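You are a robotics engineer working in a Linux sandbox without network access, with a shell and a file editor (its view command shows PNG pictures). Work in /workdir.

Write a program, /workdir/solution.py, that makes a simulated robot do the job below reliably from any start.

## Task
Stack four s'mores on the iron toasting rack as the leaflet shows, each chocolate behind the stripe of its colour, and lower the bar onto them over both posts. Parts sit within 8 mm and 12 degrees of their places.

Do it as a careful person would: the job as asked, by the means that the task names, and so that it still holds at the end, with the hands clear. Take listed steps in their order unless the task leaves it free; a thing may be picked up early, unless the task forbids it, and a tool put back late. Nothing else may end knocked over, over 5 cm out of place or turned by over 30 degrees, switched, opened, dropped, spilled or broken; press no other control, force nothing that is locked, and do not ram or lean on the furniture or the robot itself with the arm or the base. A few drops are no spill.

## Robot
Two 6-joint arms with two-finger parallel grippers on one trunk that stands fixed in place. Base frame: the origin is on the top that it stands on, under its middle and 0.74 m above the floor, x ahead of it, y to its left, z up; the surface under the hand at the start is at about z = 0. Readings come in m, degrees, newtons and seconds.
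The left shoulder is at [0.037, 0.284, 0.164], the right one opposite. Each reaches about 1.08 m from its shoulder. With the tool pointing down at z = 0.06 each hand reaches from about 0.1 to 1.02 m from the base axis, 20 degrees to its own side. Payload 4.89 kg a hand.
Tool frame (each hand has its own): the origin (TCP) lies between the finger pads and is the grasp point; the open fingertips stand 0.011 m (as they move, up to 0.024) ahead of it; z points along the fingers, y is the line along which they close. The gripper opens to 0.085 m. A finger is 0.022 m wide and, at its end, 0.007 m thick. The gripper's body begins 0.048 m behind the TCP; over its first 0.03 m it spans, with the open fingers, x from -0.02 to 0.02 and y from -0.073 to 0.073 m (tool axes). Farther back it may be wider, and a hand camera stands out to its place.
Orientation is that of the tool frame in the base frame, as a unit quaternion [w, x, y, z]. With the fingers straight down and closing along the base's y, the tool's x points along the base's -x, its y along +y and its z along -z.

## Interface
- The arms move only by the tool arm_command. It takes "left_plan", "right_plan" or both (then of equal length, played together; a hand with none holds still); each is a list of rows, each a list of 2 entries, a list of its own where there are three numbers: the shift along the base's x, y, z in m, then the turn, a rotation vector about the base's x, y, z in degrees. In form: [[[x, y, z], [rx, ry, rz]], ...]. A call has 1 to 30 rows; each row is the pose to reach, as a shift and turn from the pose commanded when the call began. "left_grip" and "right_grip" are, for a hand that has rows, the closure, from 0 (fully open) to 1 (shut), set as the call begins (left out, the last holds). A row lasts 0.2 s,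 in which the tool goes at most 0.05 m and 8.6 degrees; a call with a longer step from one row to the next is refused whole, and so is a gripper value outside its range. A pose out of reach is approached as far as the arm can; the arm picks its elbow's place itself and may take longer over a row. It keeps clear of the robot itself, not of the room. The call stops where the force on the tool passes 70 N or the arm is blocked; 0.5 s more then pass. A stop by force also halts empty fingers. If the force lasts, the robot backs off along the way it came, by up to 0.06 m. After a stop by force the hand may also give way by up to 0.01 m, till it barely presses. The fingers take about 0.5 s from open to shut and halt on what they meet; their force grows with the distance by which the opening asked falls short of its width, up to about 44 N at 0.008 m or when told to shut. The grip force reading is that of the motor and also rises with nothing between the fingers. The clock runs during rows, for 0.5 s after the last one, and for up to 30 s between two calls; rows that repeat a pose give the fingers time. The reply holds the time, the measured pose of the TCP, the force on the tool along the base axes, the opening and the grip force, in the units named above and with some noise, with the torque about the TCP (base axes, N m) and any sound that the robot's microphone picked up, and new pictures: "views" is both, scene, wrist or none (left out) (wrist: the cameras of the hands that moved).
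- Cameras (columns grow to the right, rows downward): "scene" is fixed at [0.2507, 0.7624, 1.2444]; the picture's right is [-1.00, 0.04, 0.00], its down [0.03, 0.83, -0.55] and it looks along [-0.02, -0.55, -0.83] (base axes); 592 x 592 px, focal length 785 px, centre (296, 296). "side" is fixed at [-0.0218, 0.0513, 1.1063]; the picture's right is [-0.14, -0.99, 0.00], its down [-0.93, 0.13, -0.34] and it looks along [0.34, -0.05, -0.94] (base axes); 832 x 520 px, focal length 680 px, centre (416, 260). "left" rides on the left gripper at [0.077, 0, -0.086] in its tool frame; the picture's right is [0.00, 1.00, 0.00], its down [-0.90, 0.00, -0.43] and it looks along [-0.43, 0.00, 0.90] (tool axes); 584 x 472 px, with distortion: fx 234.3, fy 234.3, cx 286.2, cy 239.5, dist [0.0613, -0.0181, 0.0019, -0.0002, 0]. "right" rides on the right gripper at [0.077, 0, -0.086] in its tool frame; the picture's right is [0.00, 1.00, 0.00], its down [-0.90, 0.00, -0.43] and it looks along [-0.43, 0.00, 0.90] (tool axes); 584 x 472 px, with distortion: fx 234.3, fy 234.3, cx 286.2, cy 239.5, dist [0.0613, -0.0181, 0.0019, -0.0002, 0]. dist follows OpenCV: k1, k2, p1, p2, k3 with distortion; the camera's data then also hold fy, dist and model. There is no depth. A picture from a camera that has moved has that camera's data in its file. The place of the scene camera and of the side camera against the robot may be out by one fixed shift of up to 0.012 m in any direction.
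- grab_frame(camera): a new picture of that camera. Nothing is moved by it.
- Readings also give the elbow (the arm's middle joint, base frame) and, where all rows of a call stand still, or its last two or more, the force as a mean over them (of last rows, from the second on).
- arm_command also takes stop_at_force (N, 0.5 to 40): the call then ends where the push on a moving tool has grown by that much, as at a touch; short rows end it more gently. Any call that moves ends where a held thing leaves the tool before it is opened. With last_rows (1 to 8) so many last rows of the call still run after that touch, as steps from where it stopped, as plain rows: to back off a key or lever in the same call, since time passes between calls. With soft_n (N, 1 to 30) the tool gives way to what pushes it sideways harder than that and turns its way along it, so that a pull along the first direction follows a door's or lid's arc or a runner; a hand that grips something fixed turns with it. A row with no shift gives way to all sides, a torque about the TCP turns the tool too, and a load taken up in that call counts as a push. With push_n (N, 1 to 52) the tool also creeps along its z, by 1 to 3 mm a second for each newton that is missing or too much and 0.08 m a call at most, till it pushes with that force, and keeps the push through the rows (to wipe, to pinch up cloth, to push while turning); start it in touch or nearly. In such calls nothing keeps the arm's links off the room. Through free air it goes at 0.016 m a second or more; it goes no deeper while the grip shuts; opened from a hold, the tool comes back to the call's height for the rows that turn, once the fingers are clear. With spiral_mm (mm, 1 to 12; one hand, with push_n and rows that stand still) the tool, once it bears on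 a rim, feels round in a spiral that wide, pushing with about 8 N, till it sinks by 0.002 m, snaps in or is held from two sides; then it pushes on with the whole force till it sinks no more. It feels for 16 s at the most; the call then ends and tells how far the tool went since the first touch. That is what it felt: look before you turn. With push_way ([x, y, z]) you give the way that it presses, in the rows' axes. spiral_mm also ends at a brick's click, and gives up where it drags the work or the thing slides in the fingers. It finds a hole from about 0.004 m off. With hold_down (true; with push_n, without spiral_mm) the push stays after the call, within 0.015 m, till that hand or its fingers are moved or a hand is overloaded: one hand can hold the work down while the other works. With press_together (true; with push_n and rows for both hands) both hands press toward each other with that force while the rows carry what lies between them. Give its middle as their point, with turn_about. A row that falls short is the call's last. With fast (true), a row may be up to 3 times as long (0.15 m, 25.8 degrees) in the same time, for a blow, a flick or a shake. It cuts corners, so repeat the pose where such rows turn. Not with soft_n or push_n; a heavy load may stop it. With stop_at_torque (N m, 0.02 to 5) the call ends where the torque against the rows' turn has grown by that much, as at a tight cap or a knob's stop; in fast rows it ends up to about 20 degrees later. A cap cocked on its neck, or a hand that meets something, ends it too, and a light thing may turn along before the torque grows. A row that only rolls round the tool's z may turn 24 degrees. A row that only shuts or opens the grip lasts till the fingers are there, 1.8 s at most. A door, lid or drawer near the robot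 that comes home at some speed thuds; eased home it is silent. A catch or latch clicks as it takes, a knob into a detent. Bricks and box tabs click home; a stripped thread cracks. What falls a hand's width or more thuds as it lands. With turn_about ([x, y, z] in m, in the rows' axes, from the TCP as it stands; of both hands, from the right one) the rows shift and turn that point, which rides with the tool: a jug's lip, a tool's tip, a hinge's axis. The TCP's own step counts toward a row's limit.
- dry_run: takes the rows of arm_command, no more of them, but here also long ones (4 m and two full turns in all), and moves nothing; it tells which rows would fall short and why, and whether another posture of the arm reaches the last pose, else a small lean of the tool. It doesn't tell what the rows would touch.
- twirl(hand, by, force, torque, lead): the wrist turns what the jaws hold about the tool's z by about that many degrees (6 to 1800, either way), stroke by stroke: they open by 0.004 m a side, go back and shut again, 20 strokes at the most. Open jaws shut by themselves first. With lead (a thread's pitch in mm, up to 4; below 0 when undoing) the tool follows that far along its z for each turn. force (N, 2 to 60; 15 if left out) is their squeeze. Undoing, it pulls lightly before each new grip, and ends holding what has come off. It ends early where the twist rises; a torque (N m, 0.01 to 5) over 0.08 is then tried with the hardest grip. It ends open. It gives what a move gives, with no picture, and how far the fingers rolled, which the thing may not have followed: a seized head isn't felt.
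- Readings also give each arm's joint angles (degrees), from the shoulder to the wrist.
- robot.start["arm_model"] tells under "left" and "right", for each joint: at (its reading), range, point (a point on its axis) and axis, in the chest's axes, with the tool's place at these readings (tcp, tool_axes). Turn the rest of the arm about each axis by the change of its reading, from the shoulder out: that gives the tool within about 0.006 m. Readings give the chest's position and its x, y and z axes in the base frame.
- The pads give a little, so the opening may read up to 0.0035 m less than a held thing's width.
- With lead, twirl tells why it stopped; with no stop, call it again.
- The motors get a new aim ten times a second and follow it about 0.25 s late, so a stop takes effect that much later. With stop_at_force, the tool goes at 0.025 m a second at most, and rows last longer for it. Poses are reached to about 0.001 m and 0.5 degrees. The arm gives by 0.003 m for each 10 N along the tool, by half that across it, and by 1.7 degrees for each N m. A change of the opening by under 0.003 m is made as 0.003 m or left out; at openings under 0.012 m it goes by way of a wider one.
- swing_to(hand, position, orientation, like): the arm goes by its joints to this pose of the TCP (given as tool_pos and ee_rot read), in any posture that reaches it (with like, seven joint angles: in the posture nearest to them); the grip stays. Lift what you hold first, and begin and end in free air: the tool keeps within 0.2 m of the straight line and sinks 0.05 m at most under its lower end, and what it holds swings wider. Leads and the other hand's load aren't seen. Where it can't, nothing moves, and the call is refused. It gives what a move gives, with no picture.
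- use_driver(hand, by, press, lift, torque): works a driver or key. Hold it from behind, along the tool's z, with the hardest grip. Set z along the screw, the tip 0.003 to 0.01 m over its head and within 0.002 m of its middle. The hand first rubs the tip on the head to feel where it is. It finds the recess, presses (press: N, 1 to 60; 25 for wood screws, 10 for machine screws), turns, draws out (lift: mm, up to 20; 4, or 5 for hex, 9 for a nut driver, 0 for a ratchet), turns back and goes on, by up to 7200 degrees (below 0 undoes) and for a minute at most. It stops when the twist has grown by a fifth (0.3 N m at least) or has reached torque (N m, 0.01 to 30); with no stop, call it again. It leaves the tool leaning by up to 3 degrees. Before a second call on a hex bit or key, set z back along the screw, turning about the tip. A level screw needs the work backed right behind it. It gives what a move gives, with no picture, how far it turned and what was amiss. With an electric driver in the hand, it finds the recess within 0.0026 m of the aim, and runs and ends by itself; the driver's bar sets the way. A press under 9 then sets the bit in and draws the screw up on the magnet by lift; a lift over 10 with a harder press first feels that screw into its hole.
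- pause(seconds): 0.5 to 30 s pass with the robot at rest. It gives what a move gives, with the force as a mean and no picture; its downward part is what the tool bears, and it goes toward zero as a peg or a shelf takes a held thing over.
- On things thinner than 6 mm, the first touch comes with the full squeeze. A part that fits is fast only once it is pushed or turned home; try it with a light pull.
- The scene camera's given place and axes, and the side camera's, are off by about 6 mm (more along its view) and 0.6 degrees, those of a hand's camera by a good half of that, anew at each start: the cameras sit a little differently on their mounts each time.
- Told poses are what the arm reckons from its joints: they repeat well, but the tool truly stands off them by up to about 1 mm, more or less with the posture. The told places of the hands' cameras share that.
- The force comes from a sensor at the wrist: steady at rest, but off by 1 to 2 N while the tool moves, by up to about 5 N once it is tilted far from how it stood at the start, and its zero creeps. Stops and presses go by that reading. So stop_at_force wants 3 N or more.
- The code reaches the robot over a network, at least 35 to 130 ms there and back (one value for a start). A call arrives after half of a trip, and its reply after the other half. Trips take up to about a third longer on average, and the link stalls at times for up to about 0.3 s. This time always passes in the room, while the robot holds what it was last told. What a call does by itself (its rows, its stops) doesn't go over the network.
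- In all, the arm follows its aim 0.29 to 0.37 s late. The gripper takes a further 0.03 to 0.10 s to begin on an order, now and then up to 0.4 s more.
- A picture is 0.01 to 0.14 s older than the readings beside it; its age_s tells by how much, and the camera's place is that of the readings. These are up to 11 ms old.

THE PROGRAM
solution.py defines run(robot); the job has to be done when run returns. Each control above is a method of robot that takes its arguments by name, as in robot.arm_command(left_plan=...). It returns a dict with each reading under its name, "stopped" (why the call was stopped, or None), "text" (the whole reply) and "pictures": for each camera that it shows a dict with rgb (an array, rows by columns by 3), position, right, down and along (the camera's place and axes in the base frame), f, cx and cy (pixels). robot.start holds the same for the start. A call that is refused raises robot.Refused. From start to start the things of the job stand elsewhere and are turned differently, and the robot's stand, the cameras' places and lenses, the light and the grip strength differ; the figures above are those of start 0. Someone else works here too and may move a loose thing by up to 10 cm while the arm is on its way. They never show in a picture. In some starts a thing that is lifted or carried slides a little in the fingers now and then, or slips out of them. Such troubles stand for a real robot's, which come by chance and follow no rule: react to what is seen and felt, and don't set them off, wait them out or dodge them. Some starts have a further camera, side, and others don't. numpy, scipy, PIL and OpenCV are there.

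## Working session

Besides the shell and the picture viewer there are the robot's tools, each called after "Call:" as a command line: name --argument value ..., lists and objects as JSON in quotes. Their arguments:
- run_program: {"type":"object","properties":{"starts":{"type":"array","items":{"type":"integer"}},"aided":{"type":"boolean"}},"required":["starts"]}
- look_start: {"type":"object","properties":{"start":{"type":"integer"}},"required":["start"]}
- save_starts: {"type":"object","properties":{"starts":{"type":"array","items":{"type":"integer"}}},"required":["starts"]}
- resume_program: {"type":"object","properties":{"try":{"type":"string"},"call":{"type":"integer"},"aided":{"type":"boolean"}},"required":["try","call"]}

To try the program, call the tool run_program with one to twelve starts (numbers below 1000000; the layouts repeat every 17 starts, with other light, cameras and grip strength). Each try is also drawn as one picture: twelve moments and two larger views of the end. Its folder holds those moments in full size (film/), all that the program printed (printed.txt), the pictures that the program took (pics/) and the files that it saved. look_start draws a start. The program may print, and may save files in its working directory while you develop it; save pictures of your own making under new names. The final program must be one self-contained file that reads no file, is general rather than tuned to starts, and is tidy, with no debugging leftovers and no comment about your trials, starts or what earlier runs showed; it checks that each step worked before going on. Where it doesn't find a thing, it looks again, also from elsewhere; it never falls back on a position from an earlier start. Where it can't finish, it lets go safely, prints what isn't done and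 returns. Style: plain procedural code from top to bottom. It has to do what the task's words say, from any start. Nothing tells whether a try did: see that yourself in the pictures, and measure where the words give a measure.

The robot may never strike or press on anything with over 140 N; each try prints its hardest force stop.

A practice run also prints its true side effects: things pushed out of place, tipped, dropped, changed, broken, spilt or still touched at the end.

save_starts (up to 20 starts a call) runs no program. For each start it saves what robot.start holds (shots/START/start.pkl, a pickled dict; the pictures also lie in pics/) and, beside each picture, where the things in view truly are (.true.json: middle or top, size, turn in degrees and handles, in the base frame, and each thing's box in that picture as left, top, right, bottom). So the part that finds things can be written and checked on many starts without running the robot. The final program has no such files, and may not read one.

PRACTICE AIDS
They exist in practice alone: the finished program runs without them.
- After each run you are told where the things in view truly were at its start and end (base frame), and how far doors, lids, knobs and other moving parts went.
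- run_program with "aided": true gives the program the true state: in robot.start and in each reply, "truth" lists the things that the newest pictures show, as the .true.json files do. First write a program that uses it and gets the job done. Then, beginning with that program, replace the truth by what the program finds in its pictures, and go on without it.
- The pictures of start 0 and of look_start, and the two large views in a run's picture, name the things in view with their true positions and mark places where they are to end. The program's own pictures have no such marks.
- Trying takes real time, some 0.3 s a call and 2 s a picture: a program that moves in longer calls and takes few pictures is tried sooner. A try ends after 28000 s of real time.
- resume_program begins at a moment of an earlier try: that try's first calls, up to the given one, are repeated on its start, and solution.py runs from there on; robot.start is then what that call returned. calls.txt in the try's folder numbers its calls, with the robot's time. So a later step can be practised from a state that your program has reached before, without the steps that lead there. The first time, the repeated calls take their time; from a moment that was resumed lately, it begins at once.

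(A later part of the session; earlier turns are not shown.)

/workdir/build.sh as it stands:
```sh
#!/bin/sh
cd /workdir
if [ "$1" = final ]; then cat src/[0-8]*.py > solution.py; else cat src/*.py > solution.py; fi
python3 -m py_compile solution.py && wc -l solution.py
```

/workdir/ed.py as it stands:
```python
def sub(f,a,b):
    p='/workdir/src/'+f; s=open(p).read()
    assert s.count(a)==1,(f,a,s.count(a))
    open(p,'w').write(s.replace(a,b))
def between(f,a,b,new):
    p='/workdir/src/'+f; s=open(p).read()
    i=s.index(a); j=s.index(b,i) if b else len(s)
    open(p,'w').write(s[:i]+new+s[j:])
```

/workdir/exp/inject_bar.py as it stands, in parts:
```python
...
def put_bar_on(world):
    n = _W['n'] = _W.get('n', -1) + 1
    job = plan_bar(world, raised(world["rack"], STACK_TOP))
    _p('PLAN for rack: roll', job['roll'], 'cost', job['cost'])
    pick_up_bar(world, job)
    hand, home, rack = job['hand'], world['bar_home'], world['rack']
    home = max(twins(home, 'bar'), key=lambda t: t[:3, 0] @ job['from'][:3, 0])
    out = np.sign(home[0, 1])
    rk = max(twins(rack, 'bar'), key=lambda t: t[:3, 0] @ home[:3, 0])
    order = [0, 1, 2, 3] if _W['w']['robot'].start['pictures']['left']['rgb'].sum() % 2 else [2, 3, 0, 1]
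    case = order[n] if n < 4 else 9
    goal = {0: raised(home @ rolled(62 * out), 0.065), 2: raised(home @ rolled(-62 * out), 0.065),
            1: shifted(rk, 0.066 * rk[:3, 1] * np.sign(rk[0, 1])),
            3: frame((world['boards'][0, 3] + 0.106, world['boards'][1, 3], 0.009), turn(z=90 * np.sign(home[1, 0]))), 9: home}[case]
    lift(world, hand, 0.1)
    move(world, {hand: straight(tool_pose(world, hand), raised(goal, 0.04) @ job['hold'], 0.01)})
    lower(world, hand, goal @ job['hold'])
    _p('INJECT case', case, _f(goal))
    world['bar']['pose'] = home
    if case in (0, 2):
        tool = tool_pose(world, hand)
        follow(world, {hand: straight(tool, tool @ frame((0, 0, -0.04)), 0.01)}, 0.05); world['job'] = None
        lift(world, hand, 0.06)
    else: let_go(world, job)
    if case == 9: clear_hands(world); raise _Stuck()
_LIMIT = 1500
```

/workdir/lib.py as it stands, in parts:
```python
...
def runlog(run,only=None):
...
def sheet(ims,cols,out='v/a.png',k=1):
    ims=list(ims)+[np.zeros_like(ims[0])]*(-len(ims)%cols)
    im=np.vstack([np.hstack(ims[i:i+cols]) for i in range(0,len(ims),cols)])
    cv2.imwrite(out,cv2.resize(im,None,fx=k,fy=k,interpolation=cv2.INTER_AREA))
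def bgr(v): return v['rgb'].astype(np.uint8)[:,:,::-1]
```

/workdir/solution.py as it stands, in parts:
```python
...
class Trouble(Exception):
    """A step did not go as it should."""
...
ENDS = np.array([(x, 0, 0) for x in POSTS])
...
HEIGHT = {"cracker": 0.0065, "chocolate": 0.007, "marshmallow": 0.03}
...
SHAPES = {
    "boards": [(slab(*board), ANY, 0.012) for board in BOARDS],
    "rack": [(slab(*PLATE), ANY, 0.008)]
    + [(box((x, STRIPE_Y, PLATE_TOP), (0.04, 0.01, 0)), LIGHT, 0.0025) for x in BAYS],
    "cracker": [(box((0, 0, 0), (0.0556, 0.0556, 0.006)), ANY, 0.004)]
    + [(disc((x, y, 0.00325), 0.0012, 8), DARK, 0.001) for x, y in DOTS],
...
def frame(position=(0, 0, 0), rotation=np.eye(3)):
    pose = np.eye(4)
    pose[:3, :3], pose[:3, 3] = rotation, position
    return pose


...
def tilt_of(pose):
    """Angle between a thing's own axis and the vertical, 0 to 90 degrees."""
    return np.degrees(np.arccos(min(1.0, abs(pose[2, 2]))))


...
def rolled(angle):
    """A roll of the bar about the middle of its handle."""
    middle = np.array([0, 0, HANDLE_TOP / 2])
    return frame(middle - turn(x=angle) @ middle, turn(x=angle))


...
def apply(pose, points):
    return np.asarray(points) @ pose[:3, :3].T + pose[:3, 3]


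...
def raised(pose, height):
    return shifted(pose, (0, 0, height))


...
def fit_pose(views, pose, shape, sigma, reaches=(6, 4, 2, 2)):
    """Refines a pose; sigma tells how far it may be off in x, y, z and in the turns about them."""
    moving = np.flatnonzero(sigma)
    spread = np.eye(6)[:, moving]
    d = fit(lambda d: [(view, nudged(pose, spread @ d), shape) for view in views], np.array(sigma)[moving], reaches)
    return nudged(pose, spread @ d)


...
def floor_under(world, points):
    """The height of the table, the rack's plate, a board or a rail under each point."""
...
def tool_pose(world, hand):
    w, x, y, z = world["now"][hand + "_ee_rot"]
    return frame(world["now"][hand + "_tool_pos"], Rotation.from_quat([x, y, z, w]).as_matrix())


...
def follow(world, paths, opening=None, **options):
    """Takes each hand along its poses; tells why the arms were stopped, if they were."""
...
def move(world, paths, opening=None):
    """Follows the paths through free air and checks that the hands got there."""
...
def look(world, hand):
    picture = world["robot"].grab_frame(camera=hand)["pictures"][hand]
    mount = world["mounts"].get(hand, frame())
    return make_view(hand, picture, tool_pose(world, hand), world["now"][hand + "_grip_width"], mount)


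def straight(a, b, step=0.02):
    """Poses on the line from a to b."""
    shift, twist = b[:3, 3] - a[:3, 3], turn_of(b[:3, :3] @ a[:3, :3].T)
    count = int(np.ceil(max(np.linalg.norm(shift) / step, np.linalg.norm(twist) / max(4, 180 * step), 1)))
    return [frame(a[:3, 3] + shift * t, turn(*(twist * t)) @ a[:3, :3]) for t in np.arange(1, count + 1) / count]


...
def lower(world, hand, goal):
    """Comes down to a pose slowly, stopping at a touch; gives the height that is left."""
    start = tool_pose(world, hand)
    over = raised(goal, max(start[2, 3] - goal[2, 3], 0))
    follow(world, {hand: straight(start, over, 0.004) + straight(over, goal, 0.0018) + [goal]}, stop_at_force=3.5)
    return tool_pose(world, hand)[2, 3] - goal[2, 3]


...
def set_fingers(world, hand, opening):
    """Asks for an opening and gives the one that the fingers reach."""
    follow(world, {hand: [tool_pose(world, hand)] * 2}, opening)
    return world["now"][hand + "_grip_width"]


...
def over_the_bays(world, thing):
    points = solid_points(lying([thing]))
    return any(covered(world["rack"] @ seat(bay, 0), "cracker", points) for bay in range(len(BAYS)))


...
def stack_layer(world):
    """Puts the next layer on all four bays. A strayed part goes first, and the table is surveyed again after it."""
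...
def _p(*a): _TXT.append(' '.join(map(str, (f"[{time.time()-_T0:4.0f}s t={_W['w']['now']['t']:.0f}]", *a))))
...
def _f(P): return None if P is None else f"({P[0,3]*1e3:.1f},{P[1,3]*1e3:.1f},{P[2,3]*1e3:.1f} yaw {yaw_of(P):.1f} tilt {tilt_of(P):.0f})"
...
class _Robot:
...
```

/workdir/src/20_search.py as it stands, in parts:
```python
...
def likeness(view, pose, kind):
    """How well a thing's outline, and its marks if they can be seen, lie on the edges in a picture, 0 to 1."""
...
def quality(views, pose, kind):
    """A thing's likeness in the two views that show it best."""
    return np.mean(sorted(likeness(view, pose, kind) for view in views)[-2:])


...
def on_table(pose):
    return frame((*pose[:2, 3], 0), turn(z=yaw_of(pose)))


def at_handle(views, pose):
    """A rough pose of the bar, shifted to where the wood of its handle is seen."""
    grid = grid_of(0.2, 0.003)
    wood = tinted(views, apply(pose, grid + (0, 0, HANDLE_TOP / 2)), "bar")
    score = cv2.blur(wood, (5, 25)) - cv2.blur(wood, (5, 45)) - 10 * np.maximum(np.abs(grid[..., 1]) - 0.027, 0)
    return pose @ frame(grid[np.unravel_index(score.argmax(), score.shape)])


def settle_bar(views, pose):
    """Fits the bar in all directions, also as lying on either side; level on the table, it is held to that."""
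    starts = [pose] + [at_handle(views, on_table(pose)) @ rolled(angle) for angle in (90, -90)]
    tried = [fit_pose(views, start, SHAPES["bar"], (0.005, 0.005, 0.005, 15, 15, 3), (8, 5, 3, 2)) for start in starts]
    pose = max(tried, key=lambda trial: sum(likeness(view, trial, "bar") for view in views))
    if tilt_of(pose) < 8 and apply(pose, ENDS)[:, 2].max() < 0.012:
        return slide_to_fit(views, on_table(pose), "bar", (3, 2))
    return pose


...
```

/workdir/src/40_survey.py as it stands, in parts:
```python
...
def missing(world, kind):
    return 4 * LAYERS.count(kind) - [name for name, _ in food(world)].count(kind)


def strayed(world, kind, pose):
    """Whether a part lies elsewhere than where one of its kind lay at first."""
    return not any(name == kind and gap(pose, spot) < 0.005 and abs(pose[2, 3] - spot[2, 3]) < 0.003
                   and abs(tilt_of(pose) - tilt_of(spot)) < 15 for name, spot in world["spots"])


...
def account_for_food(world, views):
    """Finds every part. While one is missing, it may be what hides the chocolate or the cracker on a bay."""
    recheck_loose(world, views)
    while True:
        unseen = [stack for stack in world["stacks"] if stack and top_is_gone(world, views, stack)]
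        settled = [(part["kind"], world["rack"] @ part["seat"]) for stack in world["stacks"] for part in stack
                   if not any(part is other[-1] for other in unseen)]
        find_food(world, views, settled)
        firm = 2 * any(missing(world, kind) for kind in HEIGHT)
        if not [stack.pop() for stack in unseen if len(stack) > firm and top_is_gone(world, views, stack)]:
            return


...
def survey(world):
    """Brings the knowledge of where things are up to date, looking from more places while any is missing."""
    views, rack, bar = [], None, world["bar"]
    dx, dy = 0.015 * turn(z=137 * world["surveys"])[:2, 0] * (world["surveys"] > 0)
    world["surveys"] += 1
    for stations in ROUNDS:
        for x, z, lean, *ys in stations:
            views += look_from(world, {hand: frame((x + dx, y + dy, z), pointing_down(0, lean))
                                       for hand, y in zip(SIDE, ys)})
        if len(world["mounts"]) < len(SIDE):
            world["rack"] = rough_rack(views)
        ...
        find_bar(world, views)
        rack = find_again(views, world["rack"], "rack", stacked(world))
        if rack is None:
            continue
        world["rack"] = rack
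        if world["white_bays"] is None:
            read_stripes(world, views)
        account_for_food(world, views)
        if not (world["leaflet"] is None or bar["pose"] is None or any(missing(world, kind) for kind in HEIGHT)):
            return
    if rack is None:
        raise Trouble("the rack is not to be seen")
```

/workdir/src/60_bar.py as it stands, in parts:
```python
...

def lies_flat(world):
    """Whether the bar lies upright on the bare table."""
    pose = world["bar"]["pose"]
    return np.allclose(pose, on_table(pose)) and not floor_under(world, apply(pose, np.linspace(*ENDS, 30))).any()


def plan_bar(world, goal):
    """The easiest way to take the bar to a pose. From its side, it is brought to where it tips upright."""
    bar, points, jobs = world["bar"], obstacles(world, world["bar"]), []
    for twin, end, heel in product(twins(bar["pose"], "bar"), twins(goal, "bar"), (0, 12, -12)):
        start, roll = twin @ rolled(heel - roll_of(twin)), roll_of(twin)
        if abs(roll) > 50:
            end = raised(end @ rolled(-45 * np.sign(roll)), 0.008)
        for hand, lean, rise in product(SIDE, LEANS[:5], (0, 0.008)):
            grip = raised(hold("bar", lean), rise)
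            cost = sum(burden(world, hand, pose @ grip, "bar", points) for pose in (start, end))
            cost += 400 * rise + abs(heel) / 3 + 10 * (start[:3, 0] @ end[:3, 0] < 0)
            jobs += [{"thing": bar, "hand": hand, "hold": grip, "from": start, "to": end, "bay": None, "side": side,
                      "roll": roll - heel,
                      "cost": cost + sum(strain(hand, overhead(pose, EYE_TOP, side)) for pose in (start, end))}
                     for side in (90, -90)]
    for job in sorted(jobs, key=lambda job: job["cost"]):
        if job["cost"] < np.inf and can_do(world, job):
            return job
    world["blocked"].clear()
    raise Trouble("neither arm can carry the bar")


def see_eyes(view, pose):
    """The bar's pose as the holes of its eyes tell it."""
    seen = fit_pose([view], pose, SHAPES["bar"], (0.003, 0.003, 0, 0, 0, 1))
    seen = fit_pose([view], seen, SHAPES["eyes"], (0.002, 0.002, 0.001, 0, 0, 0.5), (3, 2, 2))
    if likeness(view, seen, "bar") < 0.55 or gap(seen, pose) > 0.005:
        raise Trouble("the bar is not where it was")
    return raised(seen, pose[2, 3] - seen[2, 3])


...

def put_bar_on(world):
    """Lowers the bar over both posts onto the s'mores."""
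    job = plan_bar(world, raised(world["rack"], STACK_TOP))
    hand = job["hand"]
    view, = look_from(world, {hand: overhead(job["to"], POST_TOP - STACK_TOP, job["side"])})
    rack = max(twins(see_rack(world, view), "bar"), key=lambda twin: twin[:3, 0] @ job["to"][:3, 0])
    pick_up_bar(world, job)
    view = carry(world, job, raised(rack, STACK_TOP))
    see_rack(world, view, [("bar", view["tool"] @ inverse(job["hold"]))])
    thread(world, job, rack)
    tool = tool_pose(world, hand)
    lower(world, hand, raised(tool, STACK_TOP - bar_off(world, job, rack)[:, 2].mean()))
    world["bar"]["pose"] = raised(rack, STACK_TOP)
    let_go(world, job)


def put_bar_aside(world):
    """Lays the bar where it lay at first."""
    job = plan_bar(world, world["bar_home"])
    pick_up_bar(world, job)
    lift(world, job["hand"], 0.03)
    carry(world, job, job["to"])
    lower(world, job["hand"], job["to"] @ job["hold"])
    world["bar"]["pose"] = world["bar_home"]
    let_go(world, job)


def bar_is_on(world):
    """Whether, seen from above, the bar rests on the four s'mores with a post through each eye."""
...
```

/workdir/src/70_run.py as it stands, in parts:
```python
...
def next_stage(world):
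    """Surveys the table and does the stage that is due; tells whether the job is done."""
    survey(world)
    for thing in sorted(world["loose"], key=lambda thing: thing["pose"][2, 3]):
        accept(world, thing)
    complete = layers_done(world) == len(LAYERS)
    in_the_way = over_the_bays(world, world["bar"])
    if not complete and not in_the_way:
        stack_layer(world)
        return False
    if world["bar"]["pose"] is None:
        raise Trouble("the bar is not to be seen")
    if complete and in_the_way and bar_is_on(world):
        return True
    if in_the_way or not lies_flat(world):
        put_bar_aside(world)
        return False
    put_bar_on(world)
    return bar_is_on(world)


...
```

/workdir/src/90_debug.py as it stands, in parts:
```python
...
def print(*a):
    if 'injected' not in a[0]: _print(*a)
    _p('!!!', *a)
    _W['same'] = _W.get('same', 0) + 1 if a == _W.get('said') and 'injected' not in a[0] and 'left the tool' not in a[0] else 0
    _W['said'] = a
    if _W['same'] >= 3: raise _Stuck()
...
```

```bash
cd /workdir; cat > /tmp/a.py <<'E'
from ed import *
between('20_search.py','def settle_bar(','    if tilt_of(pose) < 8 and apply(pose, ENDS)','''def settle_bar(views, pose):
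    """Fits the bar in all directions, also as lying on either side; level on the table, it is held to that."""
    refine = partial(fit_pose, views, shape=SHAPES["bar"], sigma=(0.005, 0.005, 0.005, 15, 15, 3), reaches=(8, 5, 3, 2))
    tried = [refine(pose)]
    if quality(views, tried[0], "bar") < 0.8:
        handle = at_handle(views, on_table(pose))
        tried += [refine(handle @ frame((0, y, 0)) @ rolled(roll)) for y, roll in product((-0.008, 0, 0.008), (90, -90))]
    pose = max(tried, key=lambda trial: sum(likeness(view, trial, "bar") for view in views))
''')
sub('60_bar.py','''    seen = fit_pose([view], seen, SHAPES["eyes"], (0.002, 0.002, 0.001, 0, 0, 0.5), (3, 2, 2))
    if likeness(view, seen, "bar") < 0.55 or''','''    if tilt_of(pose) < 45:
        seen = fit_pose([view], seen, SHAPES["eyes"], (0.002, 0.002, 0.001, 0, 0, 0.5), (3, 2, 2))
    if likeness(view, seen, "bar") < 0.5 or''')
sub('60_bar.py','''"""The bar's pose as the holes of its eyes tell it."""''','''"""The bar's pose as its outline and the holes of its eyes tell it."""''')
E
python3 - < /tmp/a.py
python3 - <<'E'
s=open('/workdir/exp/inject_bar.py').read()
s=s.replace("order = [0, 1, 2, 3] if _W['w']['robot'].start['pictures']['left']['rgb'].sum() % 2 else [2, 3, 0, 1]","order = [0, 2, 0, 2] if _W['w']['robot'].start['pictures']['left']['rgb'].sum() % 2 else [2, 0, 2, 0]")
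s=s.replace("0.065), 2:","0.09), 2:").replace("-62 * out), 0.065)","-62 * out), 0.09)").replace("62 * out","75 * out")
s=s.replace("_LIMIT = 1500","""_LIMIT = 1700
_let_go = let_go
def let_go(world, job):
    leaned = abs(tool_pose(world, job['hand'])[2, 1]) > 0.5
    if leaned:
        _p('leaned release', look(world, job['hand'])['id']); set_fingers(world, job['hand'], 0.03); look(world, job['hand'])
    _let_go(world, job)
    if leaned: look(world, job['hand'])
_park = park
def park(world, hand):
    n = _W.get('sw', 0); _park(world, hand)
_Robot.swing_to = lambda s, **k: (_p('SWING', _f(tool_pose(_W['w'], k['hand']))), s.r.swing_to(**k))[1]
""")
s=s.replace("    move(world, {hand: straight(tool_pose","    follow(world, {hand: straight(tool_pose")
open('/workdir/exp/inject_bar.py','w').write(s)
E
./build.sh && cat exp/inject_bar.py >> solution.py
```

```text
1880 solution.py
```

Call:
run_program --starts '[148,152,153,155]' --aided true

```text
start 148: the program ran to its end; ended at 1029 s after 338 calls; force stops 0; side effects: none; picture: runs/026_start148/film.png
truly, at the start (base frame, m): iron toasting rack middle [0.271, -0.002, 0.038], turned -91.0 degrees; graham cracker middle [0.334, 0.263, 0.018], turned -102.0 degrees; graham cracker middle [0.339, 0.351, 0.018], turned -88.0 degrees; graham cracker middle [0.246, 0.276, 0.018], turned -86.0 degrees; graham cracker middle [0.253, 0.359, 0.018], turned -91.0 degrees; graham cracker middle [0.337, -0.26, 0.018], turned -94.0 degrees; graham cracker middle [0.34, -0.338, 0.018], turned -86.0 degrees; graham cracker middle [0.253, -0.275, 0.018], turned -85.0 degrees; graham cracker middle [0.256, -0.36, 0.018], turned -84.0 degrees; milk chocolate square middle [0.435, 0.12, 0.019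], turned -90.0 degrees; white chocolate square middle [0.435, 0.267, 0.019], turned -90.0 degrees; milk chocolate square middle [0.433, 0.183, 0.019], turned -93.0 degrees; white chocolate square middle [0.433, 0.324, 0.019], turned -87.0 degrees; marshmallow middle [0.148, -0.018, 0.015], turned -73.0 degrees; marshmallow middle [0.441, -0.1, 0.023], turned 8.0 degrees; marshmallow middle [0.469, 0.038, 0.015], turned -144.0 degrees
truly, at the end (base frame, m): iron toasting rack middle [0.271, -0.002, 0.038], turned -91.0 degrees; graham cracker middle [0.334, 0.263, 0.018], turned -102.0 degrees; graham cracker middle [0.339, 0.351, 0.018], turned -88.0 degrees; graham cracker middle [0.246, 0.276, 0.018], turned -86.0 degrees; graham cracker middle [0.253, 0.359, 0.018], turned -91.0 degrees; graham cracker middle [0.337, -0.26, 0.018], turned -94.0 degrees; graham cracker middle [0.34, -0.338, 0.018], turned -86.0 degrees; graham cracker middle [0.253, -0.275, 0.018], turned -85.0 degrees; graham cracker middle [0.256, -0.36, 0.018], turned -84.0 degrees; milk chocolate square middle [0.435, 0.12, 0.019], turned -90.0 degrees; white chocolate square middle [0.435, 0.267, 0.019], turned -90.0 degrees; milk chocolate square middle [0.433, 0.183, 0.019], turned -93.0 degrees; white chocolate square middle [0.433, 0.324, 0.019], turned -87.0 degrees; marshmallow middle [0.148, -0.018, 0.015], turned -73.0 degrees; marshmallow middle [0.441, -0.1, 0.023], turned 8.0 degrees; marshmallow middle [0.469, 0.038, 0.015], turned -144.0 degrees
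STUCK [0, 0, 0, 0]

start 152: the program ran to its end; ended at 980 s after 249 calls; force stops 0; side effects: none; picture: runs/026_start152/film.png
truly, at the start (base frame, m): iron toasting rack middle [0.277, -0.016, 0.038], turned -88.0 degrees; graham cracker middle [0.344, 0.262, 0.018], turned -93.0 degrees; graham cracker middle [0.336, 0.365, 0.018], turned -87.0 degrees; graham cracker middle [0.262, 0.266, 0.018], turned -86.0 degrees; graham cracker middle [0.252, 0.345, 0.018], turned -86.0 degrees; graham cracker middle [0.341, -0.271, 0.018], turned -92.0 degrees; graham cracker middle [0.341, -0.356, 0.018], turned -83.0 degrees; graham cracker middle [0.255, -0.277, 0.018], turned -87.0 degrees; graham cracker middle [0.252, -0.363, 0.018], turned -87.0 degrees; milk chocolate square middle [0.435, 0.12, 0.019], turned -90.0 degrees; white chocolate square middle [0.436, 0.253, 0.019], turned -84.0 degrees; milk chocolate square middle [0.435, 0.193, 0.019], turned -90.0 degrees; white chocolate square middle [0.435, 0.34, 0.019], turned -90.0 degrees; marshmallow middle [0.128, -0.071, 0.015], turned -124.0 degrees; marshmallow middle [0.43, -0.029, 0.015], turned 33.0 degrees; marshmallow middle [0.527, -0.05, 0.015], turned -118.0 degrees
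truly, at the end (base frame, m): iron toasting rack middle [0.277, -0.016, 0.038], turned -88.0 degrees; graham cracker middle [0.344, 0.262, 0.018], turned -93.0 degrees; graham cracker middle [0.336, 0.365, 0.018], turned -87.0 degrees; graham cracker middle [0.262, 0.266, 0.018], turned -86.0 degrees; graham cracker middle [0.252, 0.345, 0.018], turned -86.0 degrees; graham cracker middle [0.341, -0.271, 0.018], turned -92.0 degrees; graham cracker middle [0.341, -0.356, 0.018], turned -83.0 degrees; graham cracker middle [0.255, -0.277, 0.018], turned -87.0 degrees; graham cracker middle [0.252, -0.363, 0.018], turned -87.0 degrees; milk chocolate square middle [0.437, 0.121, 0.019], turned -89.0 degrees; white chocolate square middle [0.436, 0.253, 0.019], turned -84.0 degrees; milk chocolate square middle [0.488, 0.199, 0.004], turned -74.0 degrees; white chocolate square middle [0.435, 0.34, 0.019], turned -90.0 degrees; marshmallow middle [0.128, -0.071, 0.015], turned -124.0 degrees; marshmallow middle [0.479, -0.025, 0.015], turned 6.0 degrees; marshmallow middle [0.527, -0.05, 0.015], turned -118.0 degrees
STUCK [0, 0, 0, 0]

start 153: the program ran to its end; ended at 938 s after 302 calls; force stops 0; side effects: none; picture: runs/026_start153/film.png
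truly, at the start (base frame, m): iron toasting rack middle [0.254, -0.007, 0.038], turned -90.0 degrees; graham cracker middle [0.341, 0.271, 0.018], turned -92.0 degrees; graham cracker middle [0.338, 0.362, 0.018], turned -94.0 degrees; graham cracker middle [0.26, 0.283, 0.018], turned -88.0 degrees; graham cracker middle [0.261, 0.372, 0.018], turned -94.0 degrees; graham cracker middle [0.34, -0.267, 0.018], turned -84.0 degrees; graham cracker middle [0.337, -0.372, 0.018], turned -88.0 degrees; graham cracker middle [0.253, -0.28, 0.018], turned -93.0 degrees; graham cracker middle [0.255, -0.362, 0.018], turned -88.0 degrees; milk chocolate square middle [0.435, 0.12, 0.019], turned -90.0 degrees; white chocolate square middle [0.432, 0.28, 0.019], turned -89.0 degrees; milk chocolate square middle [0.435, 0.193, 0.019], turned -90.0 degrees; white chocolate square middle [0.433, 0.336, 0.019], turned -87.0 degrees; marshmallow middle [0.158, -0.08, 0.015], turned 146.0 degrees; marshmallow middle [0.438, -0.06, 0.015], turned -95.0 degrees; marshmallow middle [0.53, -0.433, 0.015], turned 53.0 degrees
truly, at the end (base frame, m): iron toasting rack middle [0.254, -0.007, 0.038], turned -90.0 degrees; graham cracker middle [0.341, 0.271, 0.018], turned -92.0 degrees; graham cracker middle [0.338, 0.362, 0.018], turned -94.0 degrees; graham cracker middle [0.26, 0.283, 0.018], turned -88.0 degrees; graham cracker middle [0.261, 0.372, 0.018], turned -94.0 degrees; graham cracker middle [0.34, -0.267, 0.018], turned -84.0 degrees; graham cracker middle [0.337, -0.372, 0.018], turned -88.0 degrees; graham cracker middle [0.253, -0.28, 0.018], turned -93.0 degrees; graham cracker middle [0.255, -0.362, 0.018], turned -88.0 degrees; milk chocolate square middle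 [0.435, 0.12, 0.019], turned -90.0 degrees; white chocolate square middle [0.432, 0.28, 0.019], turned -89.0 degrees; milk chocolate square middle [0.435, 0.193, 0.019], turned -90.0 degrees; white chocolate square middle [0.433, 0.336, 0.019], turned -87.0 degrees; marshmallow middle [0.158, -0.08, 0.015], turned 146.0 degrees; marshmallow middle [0.438, -0.06, 0.015], turned -95.0 degrees; marshmallow middle [0.53, -0.433, 0.015], turned 53.0 degrees
Looking again, as the arm was stopped in row 3 (left hand): the held thing left the tool; the commanded pose is now the measured one.
Looking again, as neither arm can carry the bar.
Looking again, as neither arm can carry the bar.
Looking again, as neither arm can carry the bar.
Looking again, as neither arm can carry the bar.
STUCK [0, 0, 0, 0]

start 155: the program ran to its end; ended at 890 s after 303 calls; force stops 0; side effects: none; picture: runs/026_start155/film.png
truly, at the start (base frame, m): iron toasting rack middle [0.27, 0.1, 0.038], turned -90.0 degrees; graham cracker middle [0.347, 0.363, 0.018], turned -94.0 degrees; graham cracker middle [0.339, 0.461, 0.018], turned -104.0 degrees; graham cracker middle [0.252, 0.371, 0.018], turned -106.0 degrees; graham cracker middle [0.257, 0.449, 0.018], turned -91.0 degrees; graham cracker middle [0.334, -0.166, 0.018], turned -94.0 degrees; graham cracker middle [0.342, -0.262, 0.018], turned -97.0 degrees; graham cracker middle [0.246, -0.167, 0.018], turned -87.0 degrees; graham cracker middle [0.253, -0.259, 0.018], turned -91.0 degrees; milk chocolate square middle [0.434, 0.237, 0.019], turned -87.0 degrees; white chocolate square middle [0.433, 0.352, 0.019], turned -94.0 degrees; milk chocolate square middle [0.435, 0.294, 0.019], turned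 -90.0 degrees; white chocolate square middle [0.436, 0.412, 0.019], turned -91.0 degrees; marshmallow middle [0.476, -0.002, 0.019], turned 17.0 degrees; marshmallow middle [0.149, -0.064, 0.015], turned 167.0 degrees; marshmallow middle [0.069, -0.205, 0.015], turned -129.0 degrees
truly, at the end (base frame, m): iron toasting rack middle [0.27, 0.1, 0.038], turned -90.0 degrees; graham cracker middle [0.347, 0.363, 0.018], turned -94.0 degrees; graham cracker middle [0.339, 0.461, 0.018], turned -104.0 degrees; graham cracker middle [0.252, 0.371, 0.018], turned -106.0 degrees; graham cracker middle [0.257, 0.449, 0.018], turned -91.0 degrees; graham cracker middle [0.334, -0.166, 0.018], turned -94.0 degrees; graham cracker middle [0.342, -0.262, 0.018], turned -97.0 degrees; graham cracker middle [0.246, -0.167, 0.018], turned -87.0 degrees; graham cracker middle [0.253, -0.259, 0.018], turned -91.0 degrees; milk chocolate square middle [0.434, 0.237, 0.019], turned -87.0 degrees; white chocolate square middle [0.433, 0.352, 0.019], turned -94.0 degrees; milk chocolate square middle [0.435, 0.294, 0.019], turned -90.0 degrees; white chocolate square middle [0.436, 0.412, 0.019], turned -91.0 degrees; marshmallow middle [0.476, -0.002, 0.019], turned 17.0 degrees; marshmallow middle [0.149, -0.064, 0.015], turned 167.0 degrees; marshmallow middle [0.069, -0.205, 0.015], turned -129.0 degrees
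Looking again, as the bar is not where it was.
STUCK [0, 0, 0, 0]
```

```bash
cd /workdir; for s in 148 152 153 155; do echo == $s; grep -E "SURVEY|JOB|INJECT|!!!|FAILED|SWING|leaned|refused" runs/026_start$s/log.txt | sed 's/rack ([^)]*) bar (/bar (/; s/leaflet.*//; s/^\[ *[0-9]*s t=//; s/ hold.*//; s/-> bay None/->/' | cut -c1-130 ; done
```

```text
== 148
89] SURVEY to view 14 bar (363.4,-6.7,0.0 yaw 88.5 tilt 0) 
89] JOB left bar (363.4,-6.7,0.0 yaw 88.5 tilt 0) -> (276.8,-1.4,56.0 yaw 89.2 tilt 0) lean 0
162] INJECT case 0 (375.0,-7.0,98.9 yaw 88.5 tilt 75)
192] SURVEY to view 25 bar (344.2,-5.9,16.5 yaw 87.2 tilt 86) 
227] JOB left bar (329.8,-5.3,3.9 yaw 87.2 tilt 12) -> (354.9,-6.5,11.5 yaw 88.5 tilt 45) lean 0
269] leaned release 29
299] SURVEY to view 40 bar (360.2,-4.4,13.9 yaw 88.4 tilt 87) 
334] JOB left bar (348.3,-4.0,1.3 yaw 88.4 tilt 0) -> (354.9,-6.5,11.5 yaw 88.5 tilt 45) lean 0
377] leaned release 44
408] SURVEY to view 55 bar (358.4,-5.3,13.3 yaw 89.0 tilt 90) 
443] JOB left bar (346.4,-5.1,1.4 yaw 89.0 tilt 0) -> (354.9,-6.5,11.5 yaw 88.5 tilt 45) lean 0
485] leaned release 59
516] SURVEY to view 70 bar (375.2,-4.7,0.0 yaw 89.0 tilt 0) 
548] JOB left bar (375.2,-4.7,0.0 yaw 89.0 tilt 0) -> (276.6,-1.4,56.0 yaw 89.2 tilt 0) lean 0
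592] INJECT case 2 (351.8,-6.4,98.9 yaw 88.5 tilt 75)
599] SWING (417.9,-7.7,360.2 yaw -91.4 tilt 75)
620] SURVEY to view 81 bar (353.2,-3.9,12.9 yaw 88.1 tilt 88) 
648] JOB left bar (338.7,-3.4,1.6 yaw 88.1 tilt 12) -> (354.9,-6.5,11.5 yaw 88.5 tilt 45) lean 0
691] leaned release 85
721] SURVEY to view 96 bar (363.3,-5.2,13.3 yaw 88.7 tilt 88) 
756] JOB left bar (351.3,-5.0,0.8 yaw 88.7 tilt 0) -> (354.9,-6.5,11.5 yaw 88.5 tilt 45) lean 0
799] leaned release 100
829] SURVEY to view 111 bar (360.2,-4.2,15.3 yaw 88.7 tilt 83) 
864] JOB left bar (348.3,-4.0,1.9 yaw -91.3 tilt 0) -> (354.9,-6.5,11.5 yaw -91.5 tilt 45) lean 0
895] leaned release 115
926] SURVEY to view 126 bar (359.1,-5.6,13.0 yaw 88.6 tilt 89) 
956] JOB left bar (347.1,-5.4,1.2 yaw 88.6 tilt 0) -> (354.9,-6.5,11.5 yaw 88.5 tilt 45) lean 0
998] leaned release 130
== 152
86] SURVEY to view 14 bar (365.9,9.8,0.0 yaw 90.6 tilt 0) 
86] JOB left bar (365.9,9.8,0.0 yaw 90.6 tilt 0) -> (282.2,-15.3,56.0 yaw 91.4 tilt 0) lean 0
158] INJECT case 0 (377.4,10.0,98.9 yaw 90.6 tilt 75)
== 153
88] SURVEY to view 14 bar (348.5,-9.2,0.0 yaw 95.5 tilt 0) 
88] JOB left bar (348.5,-9.2,0.0 yaw -84.5 tilt 0) -> (259.0,-7.1,56.0 yaw -90.1 tilt 0) lean 0
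151] INJECT case 0 (360.0,-8.1,98.9 yaw -84.5 tilt 75)
180] SURVEY to view 25 bar (371.3,-6.0,12.7 yaw 95.9 tilt 81) 
215] JOB left bar (383.0,-4.8,2.6 yaw 95.9 tilt 0) -> (340.0,-10.0,11.5 yaw -84.5 tilt 45) lean 0
269] leaned release 29
298] SURVEY to view 40 bar (342.4,-9.3,12.8 yaw 95.8 tilt 89) 
333] JOB left bar (330.5,-10.5,0.7 yaw 95.8 tilt 0) -> (340.0,-10.0,11.5 yaw 95.5 tilt 45) lean 0
375] leaned release 44
404] SURVEY to view 55 bar (341.8,-7.6,14.3 yaw 95.9 tilt 89) 
440] JOB left bar (329.9,-8.7,2.5 yaw 95.9 tilt 0) -> (340.0,-10.0,11.5 yaw 95.5 tilt 45) lean 0
480] leaned release 59
510] SURVEY to view 70 bar (343.5,-8.3,14.9 yaw 96.0 tilt 87) 
544] JOB left bar (331.5,-9.4,2.3 yaw 96.0 tilt 1) -> (340.0,-10.0,11.5 yaw 95.5 tilt 45) lean 0
586] leaned release 74
615] SURVEY to view 85 bar (359.7,-7.6,0.0 yaw 95.5 tilt 0) 
643] JOB left bar (359.7,-7.6,0.0 yaw 95.5 tilt 0) -> (258.9,-7.1,56.0 yaw 89.9 tilt 0) lean 0
686] INJECT case 2 (336.9,-10.3,98.9 yaw 95.5 tilt 75)
693] SWING (403.8,-4.1,360.3 yaw -84.5 tilt 75)
713] SURVEY to view 96 bar (329.1,-10.1,14.1 yaw 96.3 tilt 89) 
749] JOB left bar (314.7,-11.7,2.6 yaw 96.3 tilt 12) -> (340.0,-10.0,11.5 yaw 95.5 tilt 45) lean 0
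780] !!! Looking again, as the arm was stopped in row 3 (left hand): the held thing left the tool; the commanded pose is now the m
807] SURVEY to view 107 bar (328.5,-13.3,12.0 yaw 92.7 tilt 87) 
807] !!! Looking again, as neither arm can carry the bar.
861] SURVEY to view 115 bar (328.1,-13.4,12.0 yaw 92.7 tilt 87) 
861] !!! Looking again, as neither arm can carry the bar.
899] SURVEY to view 123 bar (328.6,-13.3,12.0 yaw 92.6 tilt 87) 
899] !!! Looking again, as neither arm can carry the bar.
937] SURVEY to view 131 bar (328.2,-13.2,12.0 yaw 92.7 tilt 87) 
937] !!! Looking again, as neither arm can carry the bar.
== 155
145] SURVEY to view 26 bar (365.3,120.6,0.0 yaw 86.8 tilt 0) 
181] JOB left bar (365.3,120.6,0.0 yaw 86.8 tilt 0) -> (274.4,99.2,56.0 yaw 90.0 tilt 0) lean 0
213] INJECT case 2 (353.7,121.3,98.9 yaw 86.8 tilt 75)
220] SWING (420.9,117.5,360.0 yaw -93.4 tilt 75)
240] SURVEY to view 37 bar (393.4,117.6,10.0 yaw 90.6 tilt 83) 
274] JOB right bar (405.3,117.9,-0.6 yaw 90.6 tilt 1) -> (356.8,121.1,11.5 yaw -93.2 tilt 45) lean 0
285] !!! Looking again, as the bar is not where it was.
310] SURVEY to view 46 bar (392.8,119.0,10.1 yaw 87.6 tilt 84) 
344] JOB right bar (404.7,118.6,-0.6 yaw 87.6 tilt 0) -> (356.8,121.1,11.5 yaw -93.2 tilt 45) lean 0
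392] leaned release 50
422] SURVEY to view 61 bar (357.0,118.4,13.1 yaw 86.4 tilt 89) 
457] JOB left bar (345.0,119.1,1.3 yaw 86.4 tilt 0) -> (356.8,121.1,11.5 yaw 86.8 tilt 45) lean 0
487] leaned release 65
516] SURVEY to view 76 bar (360.2,121.3,13.1 yaw 86.8 tilt 86) 
551] JOB left bar (348.2,122.0,0.3 yaw 86.8 tilt 0) -> (356.8,121.1,11.5 yaw 86.8 tilt 45) lean 0
580] leaned release 80
609] SURVEY to view 91 bar (361.4,120.7,11.0 yaw 87.3 tilt 89) 
644] JOB left bar (349.5,121.2,-0.8 yaw 87.3 tilt 0) -> (356.8,121.1,11.5 yaw 86.8 tilt 45) lean 0
674] leaned release 95
703] SURVEY to view 106 bar (358.5,120.9,13.3 yaw 86.9 tilt 86) 
738] JOB left bar (346.6,121.6,0.4 yaw 86.9 tilt 0) -> (356.8,121.1,11.5 yaw 86.8 tilt 45) lean 0
767] leaned release 110
796] SURVEY to view 121 bar (362.2,121.2,11.8 yaw 86.8 tilt 87) 
831] JOB left bar (350.3,121.8,-0.7 yaw 86.8 tilt 0) -> (356.8,121.1,11.5 yaw 86.8 tilt 45) lean 0
861] leaned release 125
```

```bash
cd /workdir; cat > /tmp/a.py <<'E'
from lib import *
ims=[]
for run,ids in (('026_start148',(29,59)),('026_start155',(65,))):
    want={i+k for i in ids for k in range(3)}
    V,w=runlog(run,only=lambda i,e: i in want)
    ims+=[bgr(v) for v in V if v]
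    for v in V:
        if v: print(v['id'],v['tool'][:3,3]*1e3,v['opening'])
sheet(ims,3,k=0.8)
E
python3 - < /tmp/a.py; grep -A3 -B3 "leaned release" runs/026_start148/log.txt | grep -E "lowered|gripped" | cut -c1-200 | head; tail -30 runs/026_start152/log.txt | cut -c1-150
```

```text
29 [381.7  -6.7  38.4] 0.026
30 [381.7  -6.7  38.5] 0.0304
31 [411.8  -7.7  48.7] 0.0304
59 [381.4  -7.4  38.2] 0.026
60 [381.5  -7.4  38.3] 0.0304
61 [411.9  -8.   48.6] 0.0304
65 [383.  120.   37.8] 0.0262
66 [383.  120.   37.8] 0.0297
67 [412.7 118.6  48. ] 0.0297
[ 511s t=258]   gripped 8.0 0.026 40.8 F [0.1, 0.2, 2.1]
[ 526s t=269]   lowered: left -0.1  off [-0.2  0.4 -0.1] F [0.1, -1.3, -1.3] T [0.16, -0.17, -0.18]
[ 813s t=365]   gripped 8.0 0.026 40.5 F [0.2, 0.3, 0.2]
[ 824s t=377]   lowered: left 0.3  off [ 0.4 -0.4  0.3] F [-0.8, -0.9, -1.0] T [0.1, -0.28, -0.17]
[ 932s t=473]   gripped 8.0 0.026 40.7 F [1.2, 0.1, -0.2]
[ 943s t=485]   lowered: left -0.1  off [-0.3  0.  -0.1] F [-0.8, -0.7, -0.6] T [0.11, -0.33, -0.13]
[1162s t=679]   gripped 8.0 0.0268 40.8 F [0.9, 0.0, 1.3]
[1179s t=691]   lowered: left -0.6  off [ 0.2 -0.  -0.6] F [0.1, -0.6, -0.4] T [0.07, -0.24, -0.11]
[1317s t=787]   gripped 8.0 0.026 40.5 F [1.0, 0.3, 0.2]
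[1336s t=799]   lowered: left 0.1  off [0.2 0.1 0.1] F [0.3, -1.2, -0.4] T [0.12, -0.24, -0.18]
[ 337s t=86] JOB left bar (365.9,9.8,0.0 yaw 90.6 tilt 0) -> bay None (282.2,-15.3,56.0 yaw 91.4 tilt 0) lean 0 hold [-0.   0.  37.6]
[ 337s t=86] PLAN for rack: roll 0.0 cost 3.2000000000000033
[ 343s t=125]   eyes 14 [ 0.2 -1.   0.2 -0.1] like 0.72 0.82
[ 350s t=137]   see 15 [-0.5 -0.2  0. ] yaw -0.1 like 0.70 
[ 353s t=143]   lowered: left -0.5  off [ 0.  -0.6 -0.5] F [0.1, 0.0, 0.5] T [0.01, 0.03, 0.0]
[ 354s t=143]   see 16 [0. 0. 0.] yaw 0.0 like 0.62 
[ 356s t=144]   gripped 8.0 0.0199 28.4 F [-0.2, 0.9, 0.5]
[ 367s t=158]   lowered: left 0.2  off [ 0.2 -0.6  0.2] F [0.0, -2.9, -5.0] T [0.07, -0.3, 0.44]
[ 367s t=158] INJECT case 0 (377.4,10.0,98.9 yaw 90.6 tilt 75)
[ 394s t=186]   still bar (365.9,9.8,0.0 yaw 90.6 tilt 0) views 8 q 0.02 of 0.60 GONE
[ 496s t=186]   still chocolate (436.2,121.7,18.5 yaw 0.3 tilt 0) views 4 q 0.39 of 0.42 GONE
[ 498s t=186]   still chocolate (435.3,194.3,18.5 yaw 0.2 tilt 0) views 5 q 0.29 of 0.42 GONE
[ 500s t=186]   still marshmallow (439.2,-122.6,23.0 yaw 4.8 tilt 0) views 5 q 0.28 of 0.50 GONE
[ 501s t=186]   still marshmallow (430.4,-28.1,15.0 yaw 6.2 tilt 0) views 5 q 0.56 of 0.50 
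[ 611s t=254] EXAMINE chocolate [489.1 200.    3.5] views 25 29 (488.8,200.3,3.5 yaw 16.4 tilt 0)  TRUTH-est [-0.8 -1.3  0.5] yaw -0.4 tilt 0
[ 756s t=317] EXAMINE chocolate [480.1 197.6  20.4] views 29 33 None 
[ 857s t=379] EXAMINE chocolate [482.3 198.4  18.5] views 33 37 None 
[ 926s t=434] EXAMINE chocolate [247.1 -60.2  20. ] views 37 40 None 
[ 935s t=434] EXAMINE chocolate [  28.6 -262.3   20. ] views 24 40 None 
[ 973s t=484] EXAMINE chocolate [ 54.7 238.6  20. ] views 40 42 None 
[1015s t=532] EXAMINE marshmallow [ 459.2 -122.7   23. ] views 42 46 (458.6,-122.5,23.0 yaw 1.3 tilt 0)  TRUTH-est [20.4 97.5 -8. ] yaw 4.7 tilt 0
[1053s t=558]   still marshmallow (430.4,-28.1,15.0 yaw 6.2 tilt 0) views 13 q 0.55 of 0.50 
[1269s t=627] EXAMINE chocolate [432.1 349.3  31. ] views 58 62 None 
[1383s t=690] EXAMINE chocolate [480.3 198.3  19.3] views 62 66 None 
[1479s t=752] EXAMINE chocolate [475.7 181.   39.7] views 66 70 None 
[1588s t=815] EXAMINE chocolate [483.8 205.2  18.5] views 70 74 None 
[1680s t=871] EXAMINE chocolate [247.1 -60.2  20. ] views 74 77 None 
[1752s t=925] EXAMINE chocolate [242.9 103.7  20. ] views 77 80 None 
[1815s t=980] EXAMINE chocolate [ 52.1 210.9  20. ] views 80 83 None 
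[1815s t=980] end max MB 815 cpu 728.340502575
```

View /workdir/v/a.png

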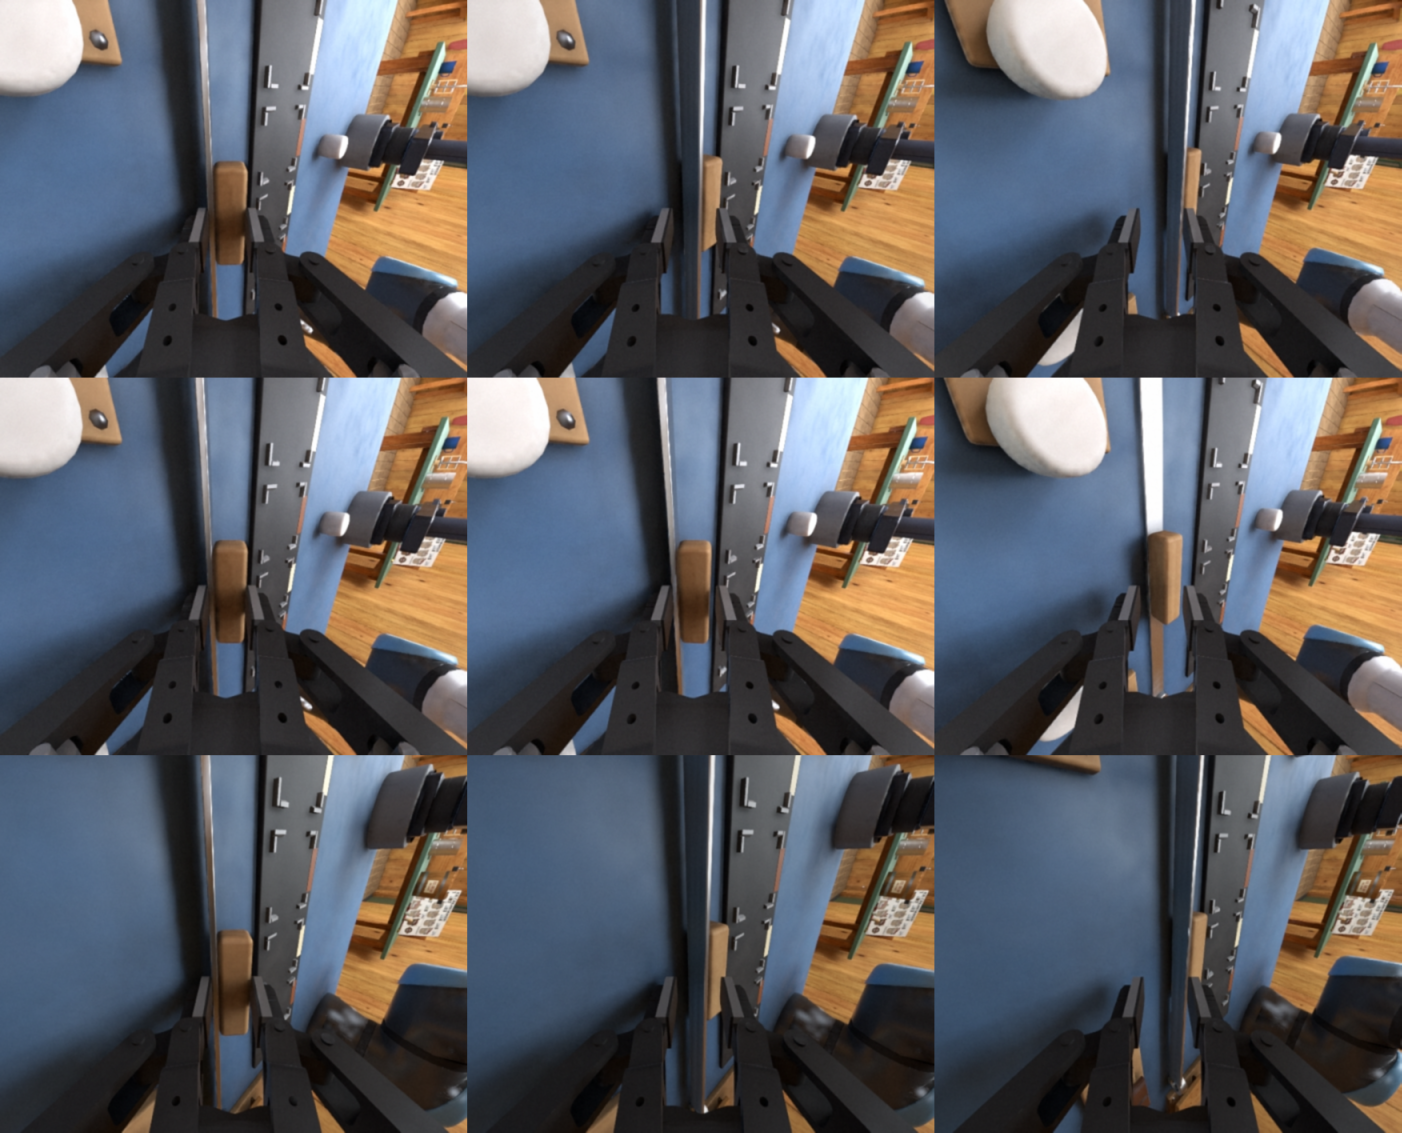

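```bash
cd /workdir; cat > /tmp/a.py <<'E'
from ed import *
sub('60_bar.py','''    lower(world, job["hand"], job["to"] @ job["hold"])
''','''    lower(world, job["hand"], raised(job["to"], -0.008) @ job["hold"])
''')
sub('60_bar.py','''    """Lays the bar where it lay at first."""''','''    """Lays the bar where it lay at first, and lets go once it touches the table."""''')
sub('60_bar.py','rolled(-45 * np.sign(roll))','rolled(-47 * np.sign(roll))')
sub('60_bar.py','''    pose = world["bar"]["pose"]
    return np.allclose(pose, on_table(pose)) and not floor_under(world, apply(pose, np.linspace(*ENDS, 30))).any()
''','''    pose = world["bar"]["pose"]
    return (pose is not None and np.allclose(pose, on_table(pose))
            and not floor_under(world, apply(pose, np.linspace(*ENDS, 30))).any())
''')
between('70_run.py','    in_the_way = over','    put_bar_on(world)\n','''    bar, on_rack = world["bar"]["pose"], over_the_bays(world, world["bar"])
    if complete and on_rack and bar_is_on(world):
        return True
    # A bar that has fallen has to be laid flat before it is used, and it may hide a part that is missing.
    if on_rack or bar is not None and not lies_flat(world, bar) and (complete or any_missing(world)):
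        put_bar_aside(world)
        return False
    if not complete:
        stack_layer(world)
        return False
    if bar is None:
        raise Trouble("the bar is not to be seen")
''')
between('60_bar.py','def lies_flat(','def plan_bar(','''def lies_flat(world, pose):
    """Whether the bar lies upright on the bare table."""
    return np.allclose(pose, on_table(pose)) and not floor_under(world, apply(pose, np.linspace(*ENDS, 30))).any()


''')
sub('40_survey.py','''def strayed(''','''def any_missing(world):
    return any(missing(world, kind) for kind in HEIGHT)


def strayed(''')
sub('40_survey.py','''firm = 2 * any(missing(world, kind) for kind in HEIGHT)''','''firm = 2 * any_missing(world)''')
sub('40_survey.py','''bar["pose"] is None or any(missing(world, kind) for kind in HEIGHT)):''','''world["bar"]["pose"] is None or any_missing(world)):''')
sub('40_survey.py','''views, rack, bar = [], None, world["bar"]''','''views, rack = [], None''')
E
python3 - < /tmp/a.py; sed -i 's/_LIMIT = 1700/_LIMIT = 1100/' exp/inject_bar.py; ./build.sh && cat exp/inject_bar.py >> solution.py
```

```text
1884 solution.py
```

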